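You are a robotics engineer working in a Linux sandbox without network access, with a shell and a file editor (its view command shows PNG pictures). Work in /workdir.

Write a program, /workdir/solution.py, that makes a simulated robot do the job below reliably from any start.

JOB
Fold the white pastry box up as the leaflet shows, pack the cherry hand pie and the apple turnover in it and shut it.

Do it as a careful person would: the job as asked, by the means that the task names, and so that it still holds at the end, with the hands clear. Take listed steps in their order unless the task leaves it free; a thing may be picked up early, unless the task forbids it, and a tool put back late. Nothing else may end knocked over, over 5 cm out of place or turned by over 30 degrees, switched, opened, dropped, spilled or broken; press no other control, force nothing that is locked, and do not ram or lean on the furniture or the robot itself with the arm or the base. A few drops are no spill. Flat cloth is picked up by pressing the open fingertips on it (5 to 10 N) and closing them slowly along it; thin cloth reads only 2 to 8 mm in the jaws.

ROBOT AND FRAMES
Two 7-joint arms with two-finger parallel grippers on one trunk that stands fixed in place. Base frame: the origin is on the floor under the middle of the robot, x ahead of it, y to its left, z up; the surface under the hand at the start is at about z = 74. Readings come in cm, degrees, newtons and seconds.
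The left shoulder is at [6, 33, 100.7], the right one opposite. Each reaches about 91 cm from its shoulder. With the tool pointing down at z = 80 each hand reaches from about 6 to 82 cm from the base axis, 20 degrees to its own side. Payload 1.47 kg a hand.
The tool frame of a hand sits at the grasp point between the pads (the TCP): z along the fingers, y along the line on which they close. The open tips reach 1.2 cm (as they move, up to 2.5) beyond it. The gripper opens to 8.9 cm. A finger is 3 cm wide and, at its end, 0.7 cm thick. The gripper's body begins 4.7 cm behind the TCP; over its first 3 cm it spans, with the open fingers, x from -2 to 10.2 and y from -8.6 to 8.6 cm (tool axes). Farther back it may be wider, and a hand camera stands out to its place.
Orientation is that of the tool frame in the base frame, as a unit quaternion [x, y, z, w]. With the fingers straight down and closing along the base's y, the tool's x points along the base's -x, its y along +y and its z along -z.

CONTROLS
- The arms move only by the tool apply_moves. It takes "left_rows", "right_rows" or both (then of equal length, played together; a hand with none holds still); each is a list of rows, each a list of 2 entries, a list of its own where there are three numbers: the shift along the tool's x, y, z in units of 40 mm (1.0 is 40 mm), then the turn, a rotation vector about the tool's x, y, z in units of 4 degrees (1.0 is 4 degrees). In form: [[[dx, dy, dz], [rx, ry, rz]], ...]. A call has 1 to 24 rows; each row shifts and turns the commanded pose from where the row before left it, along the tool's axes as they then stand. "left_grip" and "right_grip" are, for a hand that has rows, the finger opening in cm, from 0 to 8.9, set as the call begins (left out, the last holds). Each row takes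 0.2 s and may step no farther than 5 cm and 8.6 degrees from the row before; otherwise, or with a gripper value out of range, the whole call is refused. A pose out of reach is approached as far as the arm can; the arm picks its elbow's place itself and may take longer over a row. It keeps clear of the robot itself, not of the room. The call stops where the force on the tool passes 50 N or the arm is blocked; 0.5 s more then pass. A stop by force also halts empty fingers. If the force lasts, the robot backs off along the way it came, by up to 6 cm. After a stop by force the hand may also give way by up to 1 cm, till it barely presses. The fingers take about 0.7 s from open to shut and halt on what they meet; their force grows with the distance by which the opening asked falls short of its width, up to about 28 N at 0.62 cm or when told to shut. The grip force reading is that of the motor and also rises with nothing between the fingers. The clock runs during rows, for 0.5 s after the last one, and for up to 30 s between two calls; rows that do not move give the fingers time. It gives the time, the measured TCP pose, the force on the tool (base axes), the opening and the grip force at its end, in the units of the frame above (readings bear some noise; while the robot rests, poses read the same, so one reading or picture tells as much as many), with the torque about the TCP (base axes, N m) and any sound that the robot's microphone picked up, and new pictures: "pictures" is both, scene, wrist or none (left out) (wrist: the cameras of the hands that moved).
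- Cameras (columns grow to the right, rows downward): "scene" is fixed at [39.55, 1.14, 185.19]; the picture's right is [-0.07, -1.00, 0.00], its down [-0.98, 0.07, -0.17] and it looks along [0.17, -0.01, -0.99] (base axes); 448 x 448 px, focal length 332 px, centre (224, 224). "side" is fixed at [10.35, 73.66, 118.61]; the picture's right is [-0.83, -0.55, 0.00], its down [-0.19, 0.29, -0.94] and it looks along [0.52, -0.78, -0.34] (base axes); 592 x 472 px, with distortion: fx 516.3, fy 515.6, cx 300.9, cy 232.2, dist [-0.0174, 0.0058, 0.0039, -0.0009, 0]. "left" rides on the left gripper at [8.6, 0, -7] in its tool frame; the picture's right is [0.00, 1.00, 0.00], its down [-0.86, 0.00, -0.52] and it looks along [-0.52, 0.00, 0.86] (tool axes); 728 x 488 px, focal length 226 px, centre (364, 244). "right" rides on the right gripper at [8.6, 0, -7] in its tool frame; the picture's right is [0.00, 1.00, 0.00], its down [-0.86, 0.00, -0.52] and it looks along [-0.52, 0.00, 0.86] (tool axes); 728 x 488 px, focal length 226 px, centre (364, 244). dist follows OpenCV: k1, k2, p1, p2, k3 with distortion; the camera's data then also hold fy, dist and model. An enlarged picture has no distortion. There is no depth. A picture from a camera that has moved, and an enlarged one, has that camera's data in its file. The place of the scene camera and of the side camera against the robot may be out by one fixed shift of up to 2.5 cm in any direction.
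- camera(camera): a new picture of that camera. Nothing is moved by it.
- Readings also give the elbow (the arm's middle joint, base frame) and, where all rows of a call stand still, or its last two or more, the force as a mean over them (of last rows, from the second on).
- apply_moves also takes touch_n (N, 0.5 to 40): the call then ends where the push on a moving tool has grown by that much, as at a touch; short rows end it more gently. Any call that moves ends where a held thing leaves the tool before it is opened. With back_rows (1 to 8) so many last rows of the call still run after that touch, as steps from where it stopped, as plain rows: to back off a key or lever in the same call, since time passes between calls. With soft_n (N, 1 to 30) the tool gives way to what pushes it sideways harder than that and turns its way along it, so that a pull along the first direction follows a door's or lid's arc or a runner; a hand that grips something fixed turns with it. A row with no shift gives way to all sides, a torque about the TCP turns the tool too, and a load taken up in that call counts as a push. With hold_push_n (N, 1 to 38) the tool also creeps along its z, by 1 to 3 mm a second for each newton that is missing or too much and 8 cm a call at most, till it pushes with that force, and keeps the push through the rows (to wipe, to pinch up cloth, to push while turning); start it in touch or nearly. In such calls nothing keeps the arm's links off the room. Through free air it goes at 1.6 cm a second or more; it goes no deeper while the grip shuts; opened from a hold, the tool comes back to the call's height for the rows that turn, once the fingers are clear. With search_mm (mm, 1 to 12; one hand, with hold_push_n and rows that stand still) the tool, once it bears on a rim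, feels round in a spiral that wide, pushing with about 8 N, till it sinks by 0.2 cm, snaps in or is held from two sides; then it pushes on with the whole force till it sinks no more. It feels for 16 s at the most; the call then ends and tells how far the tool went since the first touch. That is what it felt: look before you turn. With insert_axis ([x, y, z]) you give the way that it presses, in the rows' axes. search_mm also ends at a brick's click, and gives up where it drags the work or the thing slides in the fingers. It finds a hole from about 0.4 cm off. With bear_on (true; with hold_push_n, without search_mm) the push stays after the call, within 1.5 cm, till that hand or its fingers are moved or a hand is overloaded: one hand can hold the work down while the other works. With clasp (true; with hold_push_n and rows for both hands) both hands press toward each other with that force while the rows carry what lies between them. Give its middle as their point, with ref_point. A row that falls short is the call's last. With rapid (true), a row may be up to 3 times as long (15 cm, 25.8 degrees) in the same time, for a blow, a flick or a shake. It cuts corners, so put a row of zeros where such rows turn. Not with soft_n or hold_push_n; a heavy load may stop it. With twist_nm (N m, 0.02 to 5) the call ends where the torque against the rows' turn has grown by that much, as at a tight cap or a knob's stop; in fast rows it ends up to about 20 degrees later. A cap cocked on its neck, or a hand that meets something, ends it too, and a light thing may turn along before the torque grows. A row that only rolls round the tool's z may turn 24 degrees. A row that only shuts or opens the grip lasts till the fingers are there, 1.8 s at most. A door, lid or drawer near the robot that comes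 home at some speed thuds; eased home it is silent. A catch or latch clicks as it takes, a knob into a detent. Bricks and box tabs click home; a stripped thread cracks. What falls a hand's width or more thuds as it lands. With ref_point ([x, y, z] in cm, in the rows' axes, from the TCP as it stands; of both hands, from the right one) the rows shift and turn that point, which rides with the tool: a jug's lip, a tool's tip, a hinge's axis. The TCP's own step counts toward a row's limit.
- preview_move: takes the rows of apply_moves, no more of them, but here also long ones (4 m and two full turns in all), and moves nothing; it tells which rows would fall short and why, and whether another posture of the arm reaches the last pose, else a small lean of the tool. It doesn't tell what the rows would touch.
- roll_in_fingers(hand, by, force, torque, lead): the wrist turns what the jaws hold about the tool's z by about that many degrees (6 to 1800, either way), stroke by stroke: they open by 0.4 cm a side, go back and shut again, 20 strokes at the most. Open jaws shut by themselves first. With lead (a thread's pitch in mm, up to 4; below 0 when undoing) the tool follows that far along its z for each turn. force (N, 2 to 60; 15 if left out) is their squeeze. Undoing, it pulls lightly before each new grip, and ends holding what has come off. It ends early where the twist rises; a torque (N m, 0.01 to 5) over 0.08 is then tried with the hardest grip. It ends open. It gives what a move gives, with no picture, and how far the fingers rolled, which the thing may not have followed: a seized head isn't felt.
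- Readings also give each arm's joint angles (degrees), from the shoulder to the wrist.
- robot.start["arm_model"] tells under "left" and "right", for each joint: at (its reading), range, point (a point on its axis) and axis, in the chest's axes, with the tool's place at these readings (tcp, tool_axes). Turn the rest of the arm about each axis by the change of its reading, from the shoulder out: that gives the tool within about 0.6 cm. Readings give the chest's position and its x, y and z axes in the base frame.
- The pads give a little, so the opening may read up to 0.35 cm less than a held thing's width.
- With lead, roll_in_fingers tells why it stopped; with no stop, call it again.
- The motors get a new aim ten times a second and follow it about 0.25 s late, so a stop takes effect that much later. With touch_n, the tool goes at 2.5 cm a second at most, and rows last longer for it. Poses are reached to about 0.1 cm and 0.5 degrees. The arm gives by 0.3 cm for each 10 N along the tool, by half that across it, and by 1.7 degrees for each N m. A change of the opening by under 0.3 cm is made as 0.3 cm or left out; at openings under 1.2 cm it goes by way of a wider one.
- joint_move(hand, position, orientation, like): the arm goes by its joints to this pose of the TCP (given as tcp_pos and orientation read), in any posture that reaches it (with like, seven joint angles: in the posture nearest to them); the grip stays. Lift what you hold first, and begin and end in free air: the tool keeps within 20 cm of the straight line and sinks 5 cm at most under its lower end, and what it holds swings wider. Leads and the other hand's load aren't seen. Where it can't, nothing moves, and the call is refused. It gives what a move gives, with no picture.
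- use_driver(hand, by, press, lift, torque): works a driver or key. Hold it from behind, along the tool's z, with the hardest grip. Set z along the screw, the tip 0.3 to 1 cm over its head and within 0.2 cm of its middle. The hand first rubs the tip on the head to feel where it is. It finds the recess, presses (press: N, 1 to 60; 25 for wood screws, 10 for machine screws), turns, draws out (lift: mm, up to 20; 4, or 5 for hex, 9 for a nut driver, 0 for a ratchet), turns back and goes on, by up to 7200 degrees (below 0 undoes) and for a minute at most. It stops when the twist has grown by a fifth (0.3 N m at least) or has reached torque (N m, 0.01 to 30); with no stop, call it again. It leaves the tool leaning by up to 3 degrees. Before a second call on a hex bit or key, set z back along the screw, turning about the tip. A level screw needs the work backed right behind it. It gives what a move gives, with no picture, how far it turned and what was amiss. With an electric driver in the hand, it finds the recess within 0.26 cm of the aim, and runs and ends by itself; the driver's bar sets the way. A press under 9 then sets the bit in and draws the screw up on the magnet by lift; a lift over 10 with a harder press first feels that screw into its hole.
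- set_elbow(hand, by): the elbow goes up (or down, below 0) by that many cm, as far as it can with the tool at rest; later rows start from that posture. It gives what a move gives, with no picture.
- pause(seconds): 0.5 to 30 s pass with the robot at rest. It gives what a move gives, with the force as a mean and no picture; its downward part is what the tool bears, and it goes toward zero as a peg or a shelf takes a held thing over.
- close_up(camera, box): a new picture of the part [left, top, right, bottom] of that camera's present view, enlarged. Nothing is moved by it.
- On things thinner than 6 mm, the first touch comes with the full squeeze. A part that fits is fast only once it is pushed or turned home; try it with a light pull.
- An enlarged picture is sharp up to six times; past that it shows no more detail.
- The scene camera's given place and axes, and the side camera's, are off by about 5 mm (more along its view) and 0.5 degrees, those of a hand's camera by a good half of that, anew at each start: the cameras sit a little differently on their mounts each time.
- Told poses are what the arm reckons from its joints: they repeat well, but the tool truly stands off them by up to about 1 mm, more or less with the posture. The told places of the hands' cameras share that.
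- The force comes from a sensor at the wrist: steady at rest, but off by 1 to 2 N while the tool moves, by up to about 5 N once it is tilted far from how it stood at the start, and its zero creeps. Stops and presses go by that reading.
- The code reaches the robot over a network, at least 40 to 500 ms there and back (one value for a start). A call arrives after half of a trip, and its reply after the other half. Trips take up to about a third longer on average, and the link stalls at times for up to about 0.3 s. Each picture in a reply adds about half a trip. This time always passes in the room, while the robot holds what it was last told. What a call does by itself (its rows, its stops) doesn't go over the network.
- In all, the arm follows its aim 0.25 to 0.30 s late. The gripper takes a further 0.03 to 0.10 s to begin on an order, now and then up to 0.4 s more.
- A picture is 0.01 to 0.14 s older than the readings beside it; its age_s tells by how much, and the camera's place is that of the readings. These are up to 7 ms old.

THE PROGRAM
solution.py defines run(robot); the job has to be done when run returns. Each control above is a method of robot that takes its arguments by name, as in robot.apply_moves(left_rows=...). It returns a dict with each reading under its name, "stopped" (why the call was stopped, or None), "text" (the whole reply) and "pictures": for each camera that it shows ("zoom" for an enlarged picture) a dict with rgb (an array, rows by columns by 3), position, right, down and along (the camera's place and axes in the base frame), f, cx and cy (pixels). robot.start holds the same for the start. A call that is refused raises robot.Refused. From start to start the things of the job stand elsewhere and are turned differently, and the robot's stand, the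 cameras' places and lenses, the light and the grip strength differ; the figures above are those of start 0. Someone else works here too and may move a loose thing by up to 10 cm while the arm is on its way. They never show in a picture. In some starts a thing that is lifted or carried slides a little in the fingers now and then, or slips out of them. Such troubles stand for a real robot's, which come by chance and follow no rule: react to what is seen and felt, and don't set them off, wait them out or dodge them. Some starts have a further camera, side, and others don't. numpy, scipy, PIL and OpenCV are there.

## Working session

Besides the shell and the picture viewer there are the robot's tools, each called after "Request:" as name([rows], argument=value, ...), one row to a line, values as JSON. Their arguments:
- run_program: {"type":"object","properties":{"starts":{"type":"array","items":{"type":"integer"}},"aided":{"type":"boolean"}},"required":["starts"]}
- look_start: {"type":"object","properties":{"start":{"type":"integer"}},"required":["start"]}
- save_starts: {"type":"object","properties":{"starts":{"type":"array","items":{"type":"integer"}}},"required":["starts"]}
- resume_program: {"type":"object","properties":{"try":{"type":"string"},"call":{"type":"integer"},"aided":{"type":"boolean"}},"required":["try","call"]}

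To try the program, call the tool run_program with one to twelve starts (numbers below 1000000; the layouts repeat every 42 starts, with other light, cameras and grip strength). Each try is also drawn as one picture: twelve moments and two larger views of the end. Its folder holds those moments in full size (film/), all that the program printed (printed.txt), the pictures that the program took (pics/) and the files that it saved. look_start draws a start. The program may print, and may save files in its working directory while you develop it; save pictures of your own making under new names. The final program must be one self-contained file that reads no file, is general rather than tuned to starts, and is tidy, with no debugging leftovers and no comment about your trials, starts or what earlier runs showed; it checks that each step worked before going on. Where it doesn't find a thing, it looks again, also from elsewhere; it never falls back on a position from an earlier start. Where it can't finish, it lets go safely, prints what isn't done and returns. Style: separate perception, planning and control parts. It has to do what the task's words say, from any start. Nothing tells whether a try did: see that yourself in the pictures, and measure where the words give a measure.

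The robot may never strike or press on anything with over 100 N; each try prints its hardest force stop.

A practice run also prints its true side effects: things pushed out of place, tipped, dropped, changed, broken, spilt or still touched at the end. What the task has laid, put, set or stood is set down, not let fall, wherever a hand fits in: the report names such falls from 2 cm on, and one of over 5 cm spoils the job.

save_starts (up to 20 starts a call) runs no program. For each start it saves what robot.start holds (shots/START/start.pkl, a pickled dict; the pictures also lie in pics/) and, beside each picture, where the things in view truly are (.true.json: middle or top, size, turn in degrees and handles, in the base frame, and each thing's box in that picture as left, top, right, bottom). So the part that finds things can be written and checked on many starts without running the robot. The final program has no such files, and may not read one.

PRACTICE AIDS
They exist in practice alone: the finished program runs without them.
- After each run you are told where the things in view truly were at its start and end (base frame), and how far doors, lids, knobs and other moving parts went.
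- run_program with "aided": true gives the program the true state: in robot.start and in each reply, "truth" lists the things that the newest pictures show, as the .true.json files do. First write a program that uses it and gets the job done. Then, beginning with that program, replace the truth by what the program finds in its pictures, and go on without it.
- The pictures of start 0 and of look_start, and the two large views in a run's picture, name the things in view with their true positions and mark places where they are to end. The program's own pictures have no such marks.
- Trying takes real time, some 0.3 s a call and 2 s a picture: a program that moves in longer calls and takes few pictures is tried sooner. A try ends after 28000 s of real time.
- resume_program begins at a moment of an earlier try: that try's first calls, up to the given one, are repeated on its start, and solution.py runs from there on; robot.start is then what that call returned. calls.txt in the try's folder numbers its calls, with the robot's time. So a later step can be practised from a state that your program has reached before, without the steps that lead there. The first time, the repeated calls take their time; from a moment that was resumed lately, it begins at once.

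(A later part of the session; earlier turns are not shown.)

```bash
cd /workdir; cat src/d_plan.py
```

```text
# ======================================================================
# Planning
# ======================================================================

Stations = namedtuple("Stations", "tray lid packing")

SLOT_U, SLOT_V = 3.6, -0.8
BERTH, LANE = HALF_U + 7.0, HALF_U + 8.1
PASTRY_GAP = 7.2
SURVEY_PLACES = (27.0, 15.0, 40.0)

# How far (cm, degrees) the box may lie from its station.
ROUGHLY, AT_THE_EDGE, DRAGGED, CARRIED = (4.0, 12.0), (2.0, 6.0), (1.3, 3.0), (0.7, 2.5)


def plan_stations(edge, table, sense):
    """Where the box lies while the tray is folded, while the lid is lifted, and from then on.

    At the first two the near panels hang over the table's edge, so that a finger
    gets under them.  The nearer the edge is, the farther the lid has to lie from
    the shoulder of the hand that lifts it.
    """
    def station(x, y, heading=90.0):
        return Box((x, sense * y, table), sense * heading)

    return Stations(tray=station(edge + 10.8, np.interp(edge, [27.0, 42.0], [-1.0, -8.0])),
                    lid=station(edge + 9.8, np.interp(edge, [27.0, 32.0, 37.0, 42.0], [-37.0, -33.0, -25.0, -12.0])),
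                    packing=station(edge + np.interp(edge, [34.0, 42.0], [12.5, 10.5]),
                                    np.interp(edge, [27.0, 42.0], [-10.0, 3.0]),
                                    np.interp(edge, [36.0, 42.0], [90.0, 95.0])))


def blank_areas(box):
    """Rectangles (box, u range, v range) that cover the flat blank."""
    return [(box, (-14.6, 14.6), (-14.6, 14.6)), (box, (-13.5, 13.5), (14.6, 31.5)), (box, (-8.7, 8.7), (-20.2, 36.2))]


def work_areas(blank, stations):
    """Rectangles on the table over which the card or the fingers pass."""
    areas = [area for share in np.linspace(0.2, 1.0, 5) for area in blank_areas(blank.towards(stations.tray, share))]
    areas += [(stations.tray, (-15.0, 19.0), (-14.0, 14.0)), (stations.tray, (-3.0, 3.0), (-26.0, 0.0))]
    return areas + lid_areas(stations.tray, stations)


def lid_areas(box, stations):
    """Rectangles over which the card or the fingers pass once the tray is folded."""
    _, lid, packing = stations
    places = [box.towards(lid, 0.5), lid, lid.towards(packing, 0.5), packing]
    areas = [area for place in places
             for area in ((place, (-9.5, 9.5), (-11.0, 36.2)), (place, (-13.5, 13.5), (15.0, 31.5)))]
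    return areas + [(packing, (0.0, 16.0), (25.0, 36.0)), (packing, (-3.0, 3.0), (-26.0, 43.0))]


def clearance(points, areas):
    """How far some points stay from the nearest of some rectangles."""
    gaps = []
    for box, across, along in areas:
        u, v, _ = box.local(points).T
        gaps.append(np.hypot(u - np.clip(u, *across), v - np.clip(v, *along)).min())
    return min(gaps)


def lid_footprint(box):
    """Points on the table under the upright lid."""
    return np.array([box.at(u, v) for u in sweep(-LID_HALF_U, LID_HALF_U, 2.0) for v in sweep(HALF_V, 17.0, 2.0)])


def distances(points, obstacles):
    """For each of some points, how far the nearest obstacle is as seen from above."""
    return cdist(np.array(points)[:, :2], obstacles[:, :2]).min(axis=1, initial=100.0)


def crowding(pose, gap, obstacles):
    """How much a hand lacks of staying a centimetre off some obstacles."""
    centres, radii = zip(*hand_bulk(pose, gap))
    return max(0.0, 1.0 - (distances(centres, obstacles) - radii).min())


def parking_spot(arm, pastry, areas, edge, obstacles):
    """The nearest spot in reach that is clear of the work and of the things at the back of the table."""
    def room(spot):
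        return min(clearance(spot + outline, areas), distances([spot], obstacles)[0] - 10.0, 3.0)

    outline = np.array([(x, y, 0.0) for x in (-2.6, 2.6) for y in (-4.8, 0.0, 4.8)])
    spots = [np.array([edge + depth, arm.side * y, pastry.centre[2]])
             for depth in np.arange(8.0, 33.1, 1.0) for y in np.arange(20.0, 50.1, 2.0)]
    best = max((spot for spot in spots if arm.reach(spot) < ARM_REACH - 0.5),
               key=lambda spot: (room(spot), -np.linalg.norm(spot - pastry.centre)))
    return Pastry(pastry.name, best, np.cross(UP, AHEAD))


def drag_spots(blank, goal, front, rear, edge):
    """For each hand a spot on the blank that it can press on all the way to the goal."""
    def usable(arm, spot):
        return all(point[0] > edge + 3.0 and arm.reach(point) < ARM_REACH
                   for point in (blank.at(*spot), goal.at(*spot)))

    flat = [(u, v) for v in (-17.0, -12.0, -7.0) for u in (0.0, -6.0, 6.0)]
    choices = {front: flat if blank.angles[SIDE[FAR]] < 45.0 else [(0.0, -3.0), (0.0, 1.0)],
               rear: [(u, v) for v in (27.0, 22.0, 17.0) for u in (0.0, 6.0, -6.0)]}
    spots = {arm: next((spot for spot in options if usable(arm, spot)), None) for arm, options in choices.items()}
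    if None in spots.values():
        raise Trouble("the blank lies out of reach")
    return spots


def sweep(first, last, step):
    return np.linspace(first, last, int(np.ceil(abs(last - first) / step)) + 1)


def survey_pose(arm, y):
    """A pose from which a hand's camera sees its half of the table."""
    return np.array([45.0, arm.side * y, 112.0]), aim(leaning(-AHEAD, 34.0), AHEAD)


def look_pose(arm, box, v, height):
    """A pose from which a hand's camera sees the whole width of the box."""
    return arm.within_reach((box.at(-1.6, v, height), aim(-UP, box.u)))


def study_pose(arm, point, spin):
    """A pose over a point, with the camera turned off the way in which the arm reaches out."""
    return arm.within_reach((point, aim(-UP, turn(UP, spin) @ level(point - arm.shoulder))))


def peer_pose(arm, point, distance=16.0):
    """A pose with the fingers pointing at a spot on the table."""
    outward = unit(level(point - arm.shoulder))
    fingers = leaning(-outward, np.interp(arm.reach(point), [62.0, 88.0], [0.0, 35.0]))
    return point - distance * fingers, aim(fingers, outward)


def fold_pose(hinge, inward, length, angle, tilt, camera, depth=1.5, floor=None):
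    """The tool pose that holds a panel at an angle with the blade's narrow side.

    The panel turns about a level crease through `hinge`, towards `inward`.  Its
    edge rests on the blade `depth` above the end till the panel lies along the
    blade; from there on the blade's corner bears on its face.  `camera` is +1
    if the camera leads and -1 if it trails.  The blade stays above `floor`.
    """
    panel = -inward * cosd(angle) + UP * sind(angle)
    outside = -inward * sind(angle) - UP * cosd(angle)
    fingers = leaning(-inward, tilt)
    corner = hinge + length * panel + CARD / 2 * outside
    if angle >= 90 - tilt:
        corner = corner - depth * panel
    elif floor is None:
        corner = corner + depth * fingers
    else:
        corner = corner + min(depth, (corner[2] - floor - 2 * BLADE_HALF_WIDTH * sind(tilt)) / cosd(tilt)) * fingers
    return pose_at(corner, aim(fingers, camera * inward), (camera * BLADE_HALF_WIDTH, 0.0, TIP))


def blank_lift_pose(box, angle):
    """The blade under the near edge of the blank, which turns about the far side's crease."""
    pose = fold_pose(box.at(HALF_U, 4.0, CARD / 2), box.u, 2 * HALF_U + SIDE_HEIGHT, angle, 20.0, 1, 1.8)
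    return shifted(pose, 0.15 * box.u)


def side_pose(box, side, angle):
    """The blade against a side wall."""
    hinge = box.at(side * HALF_U, -4.0 * side, CARD / 2)
    if side == FAR:
        return fold_pose(hinge, -box.u, SIDE_HEIGHT, angle, 0.0, -1, floor=box.origin[2] + 0.2)
    tilt = np.interp(angle, [90.0, 150.0], [20.0, 0.0])
    return shifted(fold_pose(hinge, box.u, SIDE_HEIGHT, angle, tilt, 1), 0.15 * (angle < 62) * box.u)


def upright_pose(box, side, distance):
    """The blade at a distance from where a side wall stands when it is upright."""
    return pose_at(box.at(side * (HALF_U + CARD / 2 + BLADE_HALF_WIDTH + distance), -4.0, 3.0), aim(-UP, box.u))


def easing_pose(box, side, end, angle):
    """The blade inside the tray, against the top edge of a side wall."""
    edge = HALF_U + SIDE_HEIGHT * cosd(angle) - CARD / 2
    return pose_at(box.at(side * (edge - BLADE_HALF_WIDTH), 6.0 * end, 4.0), aim(-UP, box.u))


def ear_pose(box, side, end, angle):
    """The blade against an ear, along the ear's crease."""
    outward, onward, slope = side * box.u, end * box.v, box.angles[SIDE[side]]
    crease = outward * cosd(slope) + UP * sind(slope)
    inward = -outward * sind(slope) + UP * cosd(slope)
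    ear = onward * cosd(angle) + inward * sind(angle)
    outside = onward * sind(angle) - inward * cosd(angle)
    axes = aim(-crease, box.u)
    reach = BLADE_HALF_WIDTH * abs(outside @ axes[:, 0]) + 1.2 * abs(outside @ axes[:, 1])
    root = box.at(side * HALF_U, end * EAR_V, CARD / 2)
    return pose_at(root + 3.0 * crease + 3.6 * ear + (reach + CARD / 2) * outside, axes)


def side_grip(box):
    """The jaws astride the near side, and the way up that side."""
    slope = box.angles[SIDE[NEAR]]
    upward = box.along(-cosd(slope), 0.0, sind(slope))
    return (box.at(-HALF_U, 3.0) + 4.2 * upward, aim(-upward * cosd(25.0) - box.v * sind(25.0), box.v)), upward


def front_wall_pose(box, angle):
    """The blade against the end of the front wall, while the inner wall is still in line with it."""
    return fold_pose(box.at(0.0, -HALF_V, CARD / 2), box.v, 11.0, angle, 20.0, -1, 1.8, box.origin[2] + 0.2)


def inner_wall_grip(box, front, bend, distance=5.6):
    """The jaws astride the inner wall, which is bent against the front wall."""
    point = box.at(0.0, -HALF_V, CARD / 2)
    for length, angle in ((WALL_HEIGHT, front), (RIM, front + bend / 2), (distance, front + bend)):
        point = point + length * box.rising(180.0 - angle)
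    return point, aim(leaning(-box.v, 90.0 - front - bend), box.u)


def jaw_pose(box, finger, v, w, gap, tilt=0.0):
    """Open jaws across the front wall, with the inner (+1) or outer (-1) finger's end at a place."""
    axes = aim(leaning(-box.v, tilt), box.u)
    return pose_at(box.at(5.0, v, w), axes, (0.0, finger * np.sign(axes[:, 1] @ box.v) * gap / 2, TIP))


def rim_press_pose(box):
    """The blade just over the rim of the front wall, clear of the hand that holds that wall."""
    return pose_at(box.at(-5.2, -8.45, 7.0), aim(leaning(box.along(-0.7, 0.7), 28.0), -box.v))


def tray_grip(box):
    """The jaws astride the locked front wall."""
    return box.at(0.0, -HALF_V + RIM / 2, 5.0), aim(-UP, box.u)


def lid_slope(box):
    """The slope of the line from the back wall's foot to the lid's end."""
    return box.angles["back wall"] + 0.76 * box.angles["lid"]


def lid_point(box, slope, u, v, above=0.0):
    """A point of the lid while it is in line with the back wall."""
    return box.at(u, HALF_V, CARD / 2) + (v - HALF_V) * box.rising(slope) + above * box.rising(slope + 90.0)


def lid_lift_pose(box, slope):
    """The blade under the front edge of the near wing, which hangs over the table's edge."""
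    away, tilt = box.along(-0.34, 0.94), 38.0
    axes = aim(leaning(away, tilt), -away)
    share = np.clip((slope - (78.0 - tilt)) / 12.0, 0.0, 1.0)
    beyond = (1 - share) * axes[:, 2] + share * unit(0.3 * box.u - box.rising(slope))
    return pose_at(lid_point(box, slope, -12.4, 29.7, -CARD / 2) + 2.0 * beyond, axes, (BLADE_HALF_WIDTH, 0.0, TIP))


def lid_press_pose(box, slope):
    """The blade on the inside of the lid."""
    axes = aim(leaning(-box.v, 20.0), box.u)
    spot = (0.0, -FINGER_THICKNESS * np.sign(axes[:, 1] @ box.v), TIP)
    return pose_at(lid_point(box, slope, 0.0, 19.0, 0.1), axes, spot)


def wing_pose(box, side, angle):
    """The blade against a wing of the lid, which lies flat on the table."""
    tilt = np.interp(angle, [60.0, 130.0], [22.0, 0.0]) if side == NEAR else 0.0
    floor = box.origin[2] + 0.15 if side == FAR else None
    hinge = box.at(side * LID_HALF_U, 27.0, CARD / 2)
    return fold_pose(hinge, -side * box.u, WING_HEIGHT, angle, tilt, -side, 1.6, floor)


def wing_grip(box, angle):
    """The jaws astride the end of the far wing, with the fingers along its crease."""
    slope = lid_slope(box)
    outward = box.u * cosd(angle) + box.rising(slope + 90.0) * sind(angle)
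    return lid_point(box, slope, LID_HALF_U, 30.0) + 3.2 * outward, aim(-box.rising(slope), outward)


def flap_grip(box, angle):
    """The jaws astride the flap; the hand stays steep enough to be clear of the table."""
    slope = lid_slope(box)
    return (lid_point(box, slope, 0.0, FLAP_V) + 4.0 * box.rising(slope + angle),
            aim(-box.rising(max(slope + angle, 28.0)), box.u))


def lid_end_pose(box, slope):
    """The blade under the end of the lid."""
    hinge = box.at(0.0, HALF_V, CARD / 2)
    return fold_pose(hinge, -box.v, FLAP_V - HALF_V, slope, 45.0, 1, 1.0, box.origin[2] + 0.3)


def lid_face_pose(box, back, lid, distance, tilt, camera=1):
    """The blade's corner on the outside of the lid; `camera` is +1 if the camera leads and -1 if it trails."""
    slope = back + lid
    point = (box.at(0.0, HALF_V, CARD / 2) + WALL_HEIGHT * box.rising(back) + distance * box.rising(slope)
             + CARD / 2 * box.rising(slope - 90.0))
    return pose_at(point, aim(leaning(box.v, tilt), -camera * box.v), (camera * BLADE_HALF_WIDTH, 0.0, TIP))


def tuck_pose(box, lid, flap):
    """The blade's corner on the outside of the flap, with the back wall upright."""
    point = (box.at(0.0, HALF_V, CARD / 2 + WALL_HEIGHT) + LID_LENGTH * box.rising(90.0 + lid)
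             + 1.8 * box.rising(90.0 + lid + flap) + CARD / 2 * box.rising(lid + flap))
    return pose_at(point, aim(leaning(-box.v, 20.0), -box.v), (-BLADE_HALF_WIDTH, 0.0, TIP))


def backstop_pose(box, end):
    """The blade's corner against the outside of the front or back wall."""
    height, tilt = (3.0, 40.0) if end == FRONT else (4.3, 22.0)
    return pose_at(box.at(0.0, end * (HALF_V + 0.17), height), aim(leaning(end * box.v, tilt), end * box.v),
                   (-BLADE_HALF_WIDTH, 0.0, TIP))


def pastry_grip(arm, pastry, obstacles, twist=0.0):
    """The jaws astride a pastry's thin edge, with the wrist as near to a twist as its stop and some obstacles allow."""
    def cost(pose):
        hindrance = crowding(pose, PASTRY_GAP, obstacles) + max(0.0, abs(arm.twist(*pose)) - 155.0)
        return abs(arm.twist(*pose) - np.clip(twist, -55.0, 55.0)) + 100.0 * hindrance

    return min((pose_at(pastry.centre - 0.05 * UP, aim(-UP, sign * pastry.direction)) for sign in (1, -1)), key=cost)


def rake_path(arm, pastry):
    """Two poses between which the parted fingers draw a pastry in."""
    outward = unit(level(pastry.centre - arm.shoulder))
    behind = pastry.centre + (np.max((pastry.outline - pastry.centre) @ outward) + 1.4) * outward
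    tilt = np.interp(arm.reach(behind), [75.0, 86.0, 90.0], [25.0, 48.0, 60.0])
    start = pose_at(behind + 0.7 * UP, aim(leaning(-outward, tilt), outward), (-BLADE_HALF_WIDTH, 0.0, TIP))
    return start, shifted(start, -max(arm.reach(pastry.centre) - ARM_REACH + 5.0, 6.0) * outward)


def lies_inside(box, pastry, margin=1.0):
    """Whether a pastry lies in the tray and keeps off its walls, where the wings and the flap come down."""
    return np.abs(box.local(pastry.outline)[:, :2]).max() < HALF_V - margin


def first_half(box, first, second):
    """The half of the tray for the first pastry, such that the second need not be carried over it."""
    return FAR if box.local(second.centre)[1] < -BERTH < box.local(first.centre)[1] else NEAR


def way_into(box, start, slot):
    """Points on the table from a pastry to its slot, round the upright lid: those passed low, and those passed high.

    From the back of the table the way first leads straight in, to a lane beside the box.
    """
    u, v, _ = box.local(start)
    if max(abs(u), abs(v)) < BERTH and v < HALF_V:
        return [start], [slot]
    if v < -BERTH:
        return [start, box.at(min(u, LANE), v), box.at(box.local(slot)[0], -BERTH)], [slot]
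    if v > 8.0:
        corner = [box.at(LANE, v)] if u > LANE or v > 21.0 else []
        return [start, *corner, box.at(LANE, 8.0)], [box.at(14.8, 1.8), box.at(8.8, SLOT_V), slot]
    share = BERTH / max(abs(u), abs(v))
    return [start, box.at(share * u, min(share * v, 1.8))], [slot]


def carry_legs(arm, low, high, direction, obstacles):
    """The paths of a held pastry: off the table, just over it, and then at the height of the walls.

    The hand turns its camera to a direction at the first place that has room for it.
    """
    def turning_at(index):
        spin = arm.glide((places[index], axes), (places[index], final))
        return [*((place, axes) for place in places[:index + 1]), *spin, *((place, final) for place in places[index:])]

    (position, axes), final = arm.pose, aim(-UP, direction)
    low, high = ([level(point) + position[2] * UP for point in points] for points in (low, high))
    places = [low[0], *(a + share * (b - a) for a, b in zip(low, low[1:])
                        for share in sweep(0.0, 1.0, 4.0 / (np.linalg.norm(b - a) + 0.01))[1:])]
    places = np.array(places) + (1.2 if len(low) > 1 else 7.0) * UP
    way = min(map(turning_at, range(len(places))),
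              key=lambda poses: round(sum(crowding(pose, arm.gap, obstacles) ** 2 for pose in poses), 1))
    legs = [[(position + 1.2 * UP, axes)], way]
    return legs + [[(point + 7.0 * UP, final) for point in (low[-1], *high)]] if high else legs
```

```bash
cd /workdir; sed -n 1,400p src/e_job.py
```

```text
# ======================================================================
# The job
# ======================================================================


class Job:
    """The steps of the job.  The front hand works at the front wall, the rear hand at the lid."""

    def __init__(self, robot):
        self.body = Body(robot)
        self.eyes = Eyes(self.body)
        self.table = TABLE_HEIGHT
        self.box = self.edge = self.stations = self.station = self.front = self.rear = self.holder = None
        self.pastries, self.packed, self.standing = {}, {}, np.zeros((0, 3))
        self.free, self.loose = set(CREASES), set()
        self.steps = [
            ("finding the blank and the pastries", self.survey),
            ("laying the blank at the table's edge", lambda: self.place(self.stations.tray, DRAGGED)),
            ("folding the sides up", self.fold_sides),
            ("turning the ears in", self.fold_ears),
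            ("raising the front wall", self.raise_front_wall),
            ("locking the inner wall", self.lock_inner_wall),
            ("raising the back wall", self.raise_back_wall),
            ("folding the lid's wings and flap", self.fold_lid),
            ("standing the lid up", self.stand_lid),
            (f"packing the {PIE}", lambda: self.pack(PIE)),
            (f"packing the {TURNOVER}", lambda: self.pack(TURNOVER)),
            ("shutting the box", self.shut)]

    # ----- means that many steps share -----

    def angle(self, crease):
        return self.box.angles[crease]

    def expect(self, angles):
        """Note where some creases should stand now; the next look measures them afresh."""
        self.box.angles.update(angles)
        self.loose.update(angles)

    def other(self, arm):
        return self.rear if arm is self.front else self.front

    def lid_stands(self):
        return self.angle("back wall") > 30.0 and self.angle("lid") < 80.0

    def withdraw(self, *arms):
        """Take some hands to where they look at the box."""
        height = 33.0 if self.lid_stands() else 25.0
        if self.holder in arms:
            self.holder = None
        goals = {arm: look_pose(arm, self.box, -21.0 if arm is self.front else 20.0, height) for arm in arms}
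        self.body.withdraw(goals, self.table + height - 8.0)

    def overlook(self, y):
        """Take both hands to where they see the whole table."""
        self.holder = None
        self.body.withdraw({arm: survey_pose(arm, y) for arm in self.body.arms}, self.table + 33.0)

    def take_stock(self, y):
        """Look at the whole table and note what stands at its back.  Gives the views."""
        self.overlook(y)
        views = self.eyes.overview()
        self.standing = find_standing(views, self.box, self.edge)
        return views

    def obstacles(self):
        return np.concatenate([self.standing, lid_footprint(self.box)]) if self.lid_stands() else self.standing

    def look(self, *arms):
        """Measure the box from above with some hands, by default with those that do not hold it."""
        arms = arms or [arm for arm in self.body.arms if arm is not self.holder]
        box = self.measure(arms)
        if box is None and len(arms) < 2:
            box = self.measure(self.body.arms)
        if box is None:
            self.overlook(SURVEY_PLACES[0])
            found = self.eyes.search(self.box, self.free, self.eyes.overview())
            if found is None:
                raise Trouble("the box is not to be seen")
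            self.box = found
            box = self.measure(self.body.arms) or found
        self.box, self.loose = box, set()

    def measure(self, arms):
        self.withdraw(*arms)
        return self.eyes.measure(self.box, self.loose, self.free, [self.eyes.view(arm.name) for arm in arms])

    def hold(self, arm):
        """Pin the base to the table with one hand, and measure the box with the other."""
        if self.holder is not arm:
            outward = (FRONT if arm is self.front else BACK) * self.box.v
            self.press(arm, pose_at(self.box.origin + 4.0 * outward, aim(leaning(outward, 22.0), outward)))

    def press(self, arm, pose, force=20.0):
        """Press on the card with one hand, and measure the box with the other."""
        other = self.other(arm)
        if self.holder is other:
            self.withdraw(other)
        self.holder = None
        arm.travel(shifted(pose, 1.1 * UP), self.table + 15.0, grip=0.0)
        arm.bear(force)
        self.holder, spot = arm, self.box.local(pose[0] + TIP * pose[1][:, 2])
        self.look()
        if self.holder is not arm or np.linalg.norm(level(self.box.local(arm.tip) - spot)) > 2.5:
            raise Trouble("the box moved away under the hand")

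    def back_off(self):
        """Part the fingers and lift the hands, the upper one first."""
        self.holder = None
        for arm in sorted(self.body.arms, key=lambda arm: -arm.tip[2]):
            goal = arm.raised(arm.pose, min(arm.pose[0][2] + 16.0, self.table + 33.0))
            arm.stay(3, grip=float(np.clip(arm.gap + 1.2, 3.0, 8.9)))
            try:
                arm.move(goal, 2.0)
            except Trouble:
                arm.straighten(arm.within_reach((goal[0], aim(-UP, AHEAD))))

    def repeat(self, action, done, failure, tries=3):
        """Do something till the box shows that it has worked."""
        for attempt in range(tries):
            if done():
                return
            try:
                action(attempt)
            except Trouble as trouble:
                print(f"Trying again, as {trouble}.")
                self.back_off()
                self.loose.update(self.free)
                self.look(*self.body.arms)
        if not done():
            raise Trouble(failure)

    def work(self, action, done, failure, slack=ROUGHLY, tries=3):
        """Repeat an action for which the box has to lie at its station, and closely so once the action has failed."""
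        def in_place(attempt):
            self.place(self.station, min(slack, DRAGGED) if attempt else slack)
            action(attempt)

        self.repeat(in_place, done, failure, tries)

    # ----- moving the box -----

    def lies_at(self, station, slack):
        return all(np.less(self.box.offset(station), slack))

    def place(self, station, slack):
        """Slide the box to a station unless it lies near enough, with the pastries out of its way."""
        self.station = station
        if self.lies_at(station, slack):
            return
        locked = not self.free & TRAY
        slide, near, areas = (self.carry, CARRIED, lid_areas) if locked else (self.drag, DRAGGED, work_areas)
        self.clear(areas(self.box, self.stations))
        self.look()
        self.repeat(lambda _: slide(station), lambda: self.lies_at(station, near), "the box does not slide", 5)

    def clear(self, areas):
        """Move the pastries out of some areas.  Far ones are drawn in too, before the lid rises into the arms' way."""
        self.pastries.update(self.eyes.pastries(self.take_stock(SURVEY_PLACES[0]), self.pastries, self.table))
        for name in [name for name in self.pastries if name not in self.packed]:
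            if self.station is self.stations.lid:
                self.fetch(name, ARM_REACH + 1.0)
            for _ in range(3):
                if clearance(self.pastries[name].outline, areas) > 1.5:
                    break
                self.park(name, areas)

    def drag(self, station):
        """Slide the blank with both hands pressed on it."""
        blank = self.box
        spots = drag_spots(blank, station, self.front, self.rear, self.edge)

        def poses(box, height):
            return {arm: pose_at(box.at(*spot, height), aim(-UP, box.u)) for arm, spot in spots.items()}

        self.body.move({arm: arm.route(pose, self.table + 12.0) for arm, pose in poses(blank, 7.0).items()})
        self.body.approach(poses(blank, 0.6))
        self.body.move({arm: [arm.pose] for arm in spots}, settle=3, hold_push_n=15.0)
        way = [poses(blank.towards(station, share), 0.0) for share in np.linspace(0.2, 1.0, 5)]
        self.body.move({arm: [(level(stop[arm][0]) + arm.pose[0][2] * UP, stop[arm][1]) for stop in way]
                        for arm in spots}, 1.0, hold_push_n=15.0)
        self.box = blank.towards(station)
        self.look()

    def carry(self, station):
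        """Slide the box by its locked front wall."""
        box = self.box
        arm = self.front if self.front.reach(tray_grip(box)[0]) < ARM_REACH else self.rear
        aside = self.other(arm)
        self.body.withdraw({aside: survey_pose(aside, 38.0)}, self.table + 33.0)
        arm.travel(tray_grip(box), self.table + 12.0, grip=4.0)
        arm.stay(grip=0.0)
        arm.move(tray_grip(station), 1.5)
        arm.stay(grip=3.0)
        arm.shift(6.0 * UP)
        self.box = box.towards(station)
        self.look()

    # ----- getting ready -----

    def survey(self):
        """Find the blank, the pastries and the table's edge."""
        for y in SURVEY_PLACES:
            self.overlook(y)
            views = self.eyes.overview()
            self.box = self.box or self.eyes.search(Box(self.table * UP, 90.0), (), views)
            self.pastries = self.eyes.pastries(views, self.pastries, self.table)
            if self.box and len(self.pastries) == 2:
                break
        else:
            raise Trouble("they are not all to be seen")
        self.front, self.rear = self.body.arms[::-self.box.sense]
        self.feel_table()
        self.stations = plan_stations(self.edge, self.table, self.box.sense)
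        self.calibrate()

    def feel_table(self):
        """Touch the table's near edge and its top, away from the blank."""
        areas = blank_areas(self.box)
        y = max((-2.0, 2.0, -10.0, 10.0, -18.0, 18.0),
                key=lambda y: min(8.0, clearance([(x, y, 0.0) for x in range(22, 42, 4)], areas)))
        arm, axes = self.body.right if y > 0 else self.body.left, aim(-UP, AHEAD)
        aside = self.other(arm)
        self.body.move({arm: arm.route(pose_at([22.0, y, self.table + 2.0], axes), self.table + 15.0),
                        aside: aside.route(survey_pose(aside, 35.0), self.table + 15.0)})
        if arm.shift(-3.0 * UP, SLOW, touch_n=3.0) or not arm.shift(28.0 * AHEAD, SLOW, touch_n=3.0):
            raise Trouble("the table's edge is not to be felt")
        arm.shift(-0.6 * AHEAD, SLOW)
        arm.shift(1.2 * AHEAD, 0.1, touch_n=2.0)
        self.edge = arm.tip[0] + BLADE_HALF_WIDTH
        arm.move([shifted(arm.pose, shift) for shift in (-AHEAD, 2.0 * UP - AHEAD, 2.0 * UP + 2.5 * AHEAD)], STEADY)
        if not arm.shift(-2.0 * UP, 0.1, touch_n=2.0):
            raise Trouble("the table's top is not to be felt")
        if abs(arm.tip[2] - self.table) > 0.25:
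            self.table = self.box.origin[2] = arm.tip[2]
        self.body.table_corner = (self.edge, self.table)

    def calibrate(self):
        """Look at the flat blank from several sides, to learn how the hands' cameras sit."""
        for _ in range(3):
            views = []
            for spin, height in ((70.0, 14.0), (-70.0, 14.0), (0.0, 24.0)):
                self.body.move({arm: arm.route(study_pose(arm, self.box.at(0.0, v, height), spin), self.table + 14.0)
                                for arm, v in ((self.front, -12.0), (self.rear, 26.0))})
                views += [self.eyes.view(arm.name) for arm in self.body.arms]
            blank = self.eyes.calibrate(self.box, views)
            if blank:
                self.box = blank
                return
            self.look()
        print("The views of the blank do not agree; the cameras are taken as told.")

    # ----- the tray -----

    def fold_sides(self):
        def crease_far_side(attempt):
            """Lift the rest of the blank against the far side, which then stands off the table."""
            self.press(self.front, pose_at(self.box.at(12.3, -5.0), aim(leaning(-self.box.v, 15.0), self.box.u)), 15.0)
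            box, top = self.box, 55.0 + 10.0 * attempt
            self.rear.travel(shifted(blank_lift_pose(box, 0.0), -1.7 * box.u), self.table + 10.0)
            self.rear.move([blank_lift_pose(box, angle) for angle in sweep(0.0, top, 2.0)], 1.0, settle=2)
            self.rear.move([blank_lift_pose(box, angle) for angle in sweep(top, 0.0, 3.5)], 1.5)
            self.rear.shift(-2.0 * box.u)
            self.expect({SIDE[FAR]: 19.0})
            self.look(*self.body.arms)

        def fold(side, attempt):
            arm = self.front if side == FAR else self.rear
            self.hold(self.other(arm))
            box, start = self.box, min(self.angle(SIDE[side]), 70.0)
            arm.travel(shifted(side_pose(box, side, start), 1.5 * side * box.u), self.table + 10.0)
            arm.move([side_pose(box, side, angle) for angle in sweep(start, 172.0, 6.0)], 1.0, settle=8 + 15 * attempt)
            arm.move([side_pose(box, side, angle) for angle in sweep(172.0, 76.0, 10.0)], 1.5)
            self.expect({SIDE[side]: 88.0, EAR[side, FRONT]: -34.0, EAR[side, BACK]: -34.0})
            self.look()

        self.work(crease_far_side, lambda: self.angle(SIDE[FAR]) > 12.0, "the far side stays flat", AT_THE_EDGE)
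        for side, slack in ((FAR, ROUGHLY), (NEAR, AT_THE_EDGE)):
            self.work(lambda attempt: fold(side, attempt), lambda: self.angle(SIDE[side]) > 78.0,
                      f"the {SIDE[side]} does not stay up", slack)

    def fold_ear(self, side, end, top, rest, dwell):
        """Sweep an ear in past its place; it springs back to about `rest`."""
        arm = self.front if end == FRONT else self.rear
        self.hold(self.other(arm))
        box, start = self.box, self.angle(EAR[side, end]) - 30.0
        arm.travel(ear_pose(box, side, end, start), self.table + 10.0)
        path = [ear_pose(box, side, end, angle) for angle in sweep(start, top, 10.0)]
        if arm.move(path, STEADY, settle=dwell, touch_n=15.0):
            raise Trouble(f"the {EAR[side, end]} catches")
        arm.move([ear_pose(box, side, end, angle) for angle in sweep(top, rest - 12.0, 12.0)], 1.5)
        self.expect({EAR[side, end]: rest, SIDE[side]: self.angle(SIDE[side])})
        self.look()

    def ease_side(self, side, end):
        """Push a side out a little; while it leans in, its ears dig into the card under them."""
        arm = self.front if end == FRONT else self.rear
        self.hold(self.other(arm))
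        box, start = self.box, self.angle(SIDE[side])
        arm.travel(easing_pose(box, side, end, start + 14.0), self.table + 10.0)
        arm.move(easing_pose(box, side, end, 84.0), SLOW, settle=2)
        arm.move(easing_pose(box, side, end, 100.0), STEADY)
        self.expect({SIDE[side]: 85.0})
        self.look()

    def fold_ears(self):
        def turn_in(attempt):
            if self.angle(SIDE[side]) > 89.5:
                self.ease_side(side, end)
            self.fold_ear(side, end, 152.0, 79.0, 2 + 10 * attempt)

        for end in (BACK, FRONT):
            for side in (NEAR, FAR):
                self.work(turn_in, lambda: self.angle(EAR[side, end]) > 65.0, f"the {EAR[side, end]} does not stay in")

    def raise_front_wall(self):
        def crease(attempt):
            """Tip the tray up against the front wall, which then stands off the table."""
            self.press(self.front, pose_at(self.box.at(0.0, -13.0), aim(leaning(-self.box.v, 15.0), self.box.u)), 15.0)
            box, top = self.box, 42.0 + 8.0 * attempt
            grip, upward = side_grip(box)

            def tipped(first, last):
                return [swung(grip, box.at(0.0, -HALF_V, CARD / 2), np.cross(box.v, UP), angle)
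                        for angle in sweep(first, last, 4.0)]

            self.rear.move(self.rear.route(shifted(grip, 5.0 * upward), self.table + 12.0), grip=4.0)
            self.rear.approach(grip)
            self.rear.stay(grip=0.0)
            self.rear.move(tipped(0.0, top), STEADY, settle=3)
            self.rear.move(tipped(top, 12.0), 1.5)
            self.holder = None
            self.front.shift(box.along(0.0, -4.0, 9.0))
            self.rear.move(tipped(12.0, 0.0), 1.5)
            self.rear.stay(grip=3.0)
            self.rear.shift(7.0 * upward)
            self.expect({"front wall": 14.0, SIDE[NEAR]: self.angle(SIDE[NEAR])})
            self.look()

        def lift(attempt):
            self.hold(self.rear)
            box, start = self.box, self.angle("front wall")
            self.front.travel(shifted(front_wall_pose(box, start), -2.0 * box.v), self.table + 14.0)
            self.front.move([front_wall_pose(box, angle) for angle in sweep(start, 90.0, 5.0)], STEADY,
                            settle=2 + 10 * attempt)
            self.front.shift(box.along(0.0, -9.0, 2.0), 2.0)
            self.expect({"front wall": 41.0})
            self.look()

        self.work(crease, lambda: self.angle("front wall") > 8.0, "the front wall stays flat")
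        self.work(lift, lambda: self.angle("front wall") > 33.0, "the front wall does not stay up")

    def lock_inner_wall(self):
        def bend(attempt):
            """Pinch the inner wall and turn it against the front wall."""
            self.hold(self.rear)
            box, arm = self.box, self.front
            front, start = self.angle("front wall") + 3.0, self.angle("rim") + self.angle("inner wall")

            def turning(first, last, count):
                return [inner_wall_grip(box, *angles) for angles in np.linspace(first, last, count)]

            arm.move(arm.route(inner_wall_grip(box, front, start, 11.0), self.table + 16.0), grip=4.5)
            arm.move(inner_wall_grip(box, front, start), 1.5)
            arm.stay(grip=0.0)
            arm.move(turning((front, start), (23.0, 89.0), 14), 1.0, settle=10 + 10 * attempt)
            arm.move(turning((23.0, 89.0), (40.0, 45.0), 6), 1.0)
            arm.stay(grip=4.0)
            arm.move(inner_wall_grip(box, 40.0, 45.0, 10.0), 2.0)
            self.expect({"front wall": 41.0, "rim": 0.0, "inner wall": 40.0})
            self.look(*self.body.arms)

        def square(side):
            """Push a side upright, so that its ear does not stand in the inner wall's way."""
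            self.front.travel(upright_pose(self.box, side, 2.5), self.table + 14.0)
            self.front.move(upright_pose(self.box, side, -0.25), SLOW, settle=8)
            self.front.move(upright_pose(self.box, side, 1.5), STEADY)
            self.expect({SIDE[side]: 89.0, EAR[side, FRONT]: 87.0})

        def roll(_):
            """Roll the inner wall over the ears with one hand and press its tabs home with the other."""
            self.hold(self.rear)
            for side in (NEAR, FAR):
                square(side)
            self.look()
            box, arm, self.body.clicks = self.box, self.front, 0
            arm.travel(jaw_pose(box, 1, -17.0, 7.2, 4.4, 28.0), self.table + 16.0, grip=4.4)
            over = ((-10.0, 7.6, 30.0), (-7.5, 7.0, 35.0), (-5.7, 6.7, 33.0), (-5.3, 5.0, 22.0),
                    (-5.1, 4.0, 15.0), (-5.0, 3.0, 10.0), (-5.0, 2.3, 5.0))
            if arm.move([jaw_pose(box, 1, v, w, 4.4, tilt) for v, w, tilt in over], SLOW, touch_n=16.0):
                raise Trouble("the inner wall catches on the ears")
            for gap, v, w in ((3.2, -9.4, 1.8), (2.2, -9.4, 1.6), (1.3, -9.3, 1.5), (0.75, -9.15, 1.5)):
                arm.move(jaw_pose(box, -1, v, w, gap), 0.5, grip=gap, settle=2)
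            press_tabs(box)
            arm.stay(2, grip=3.0)
            arm.shift(8.0 * UP)
            self.box.angles.update(dict.fromkeys(TRAY, 90.0))
            self.expect({"front wall": 90.0, "rim": 90.0, "inner wall": 90.0})
            self.look()
```

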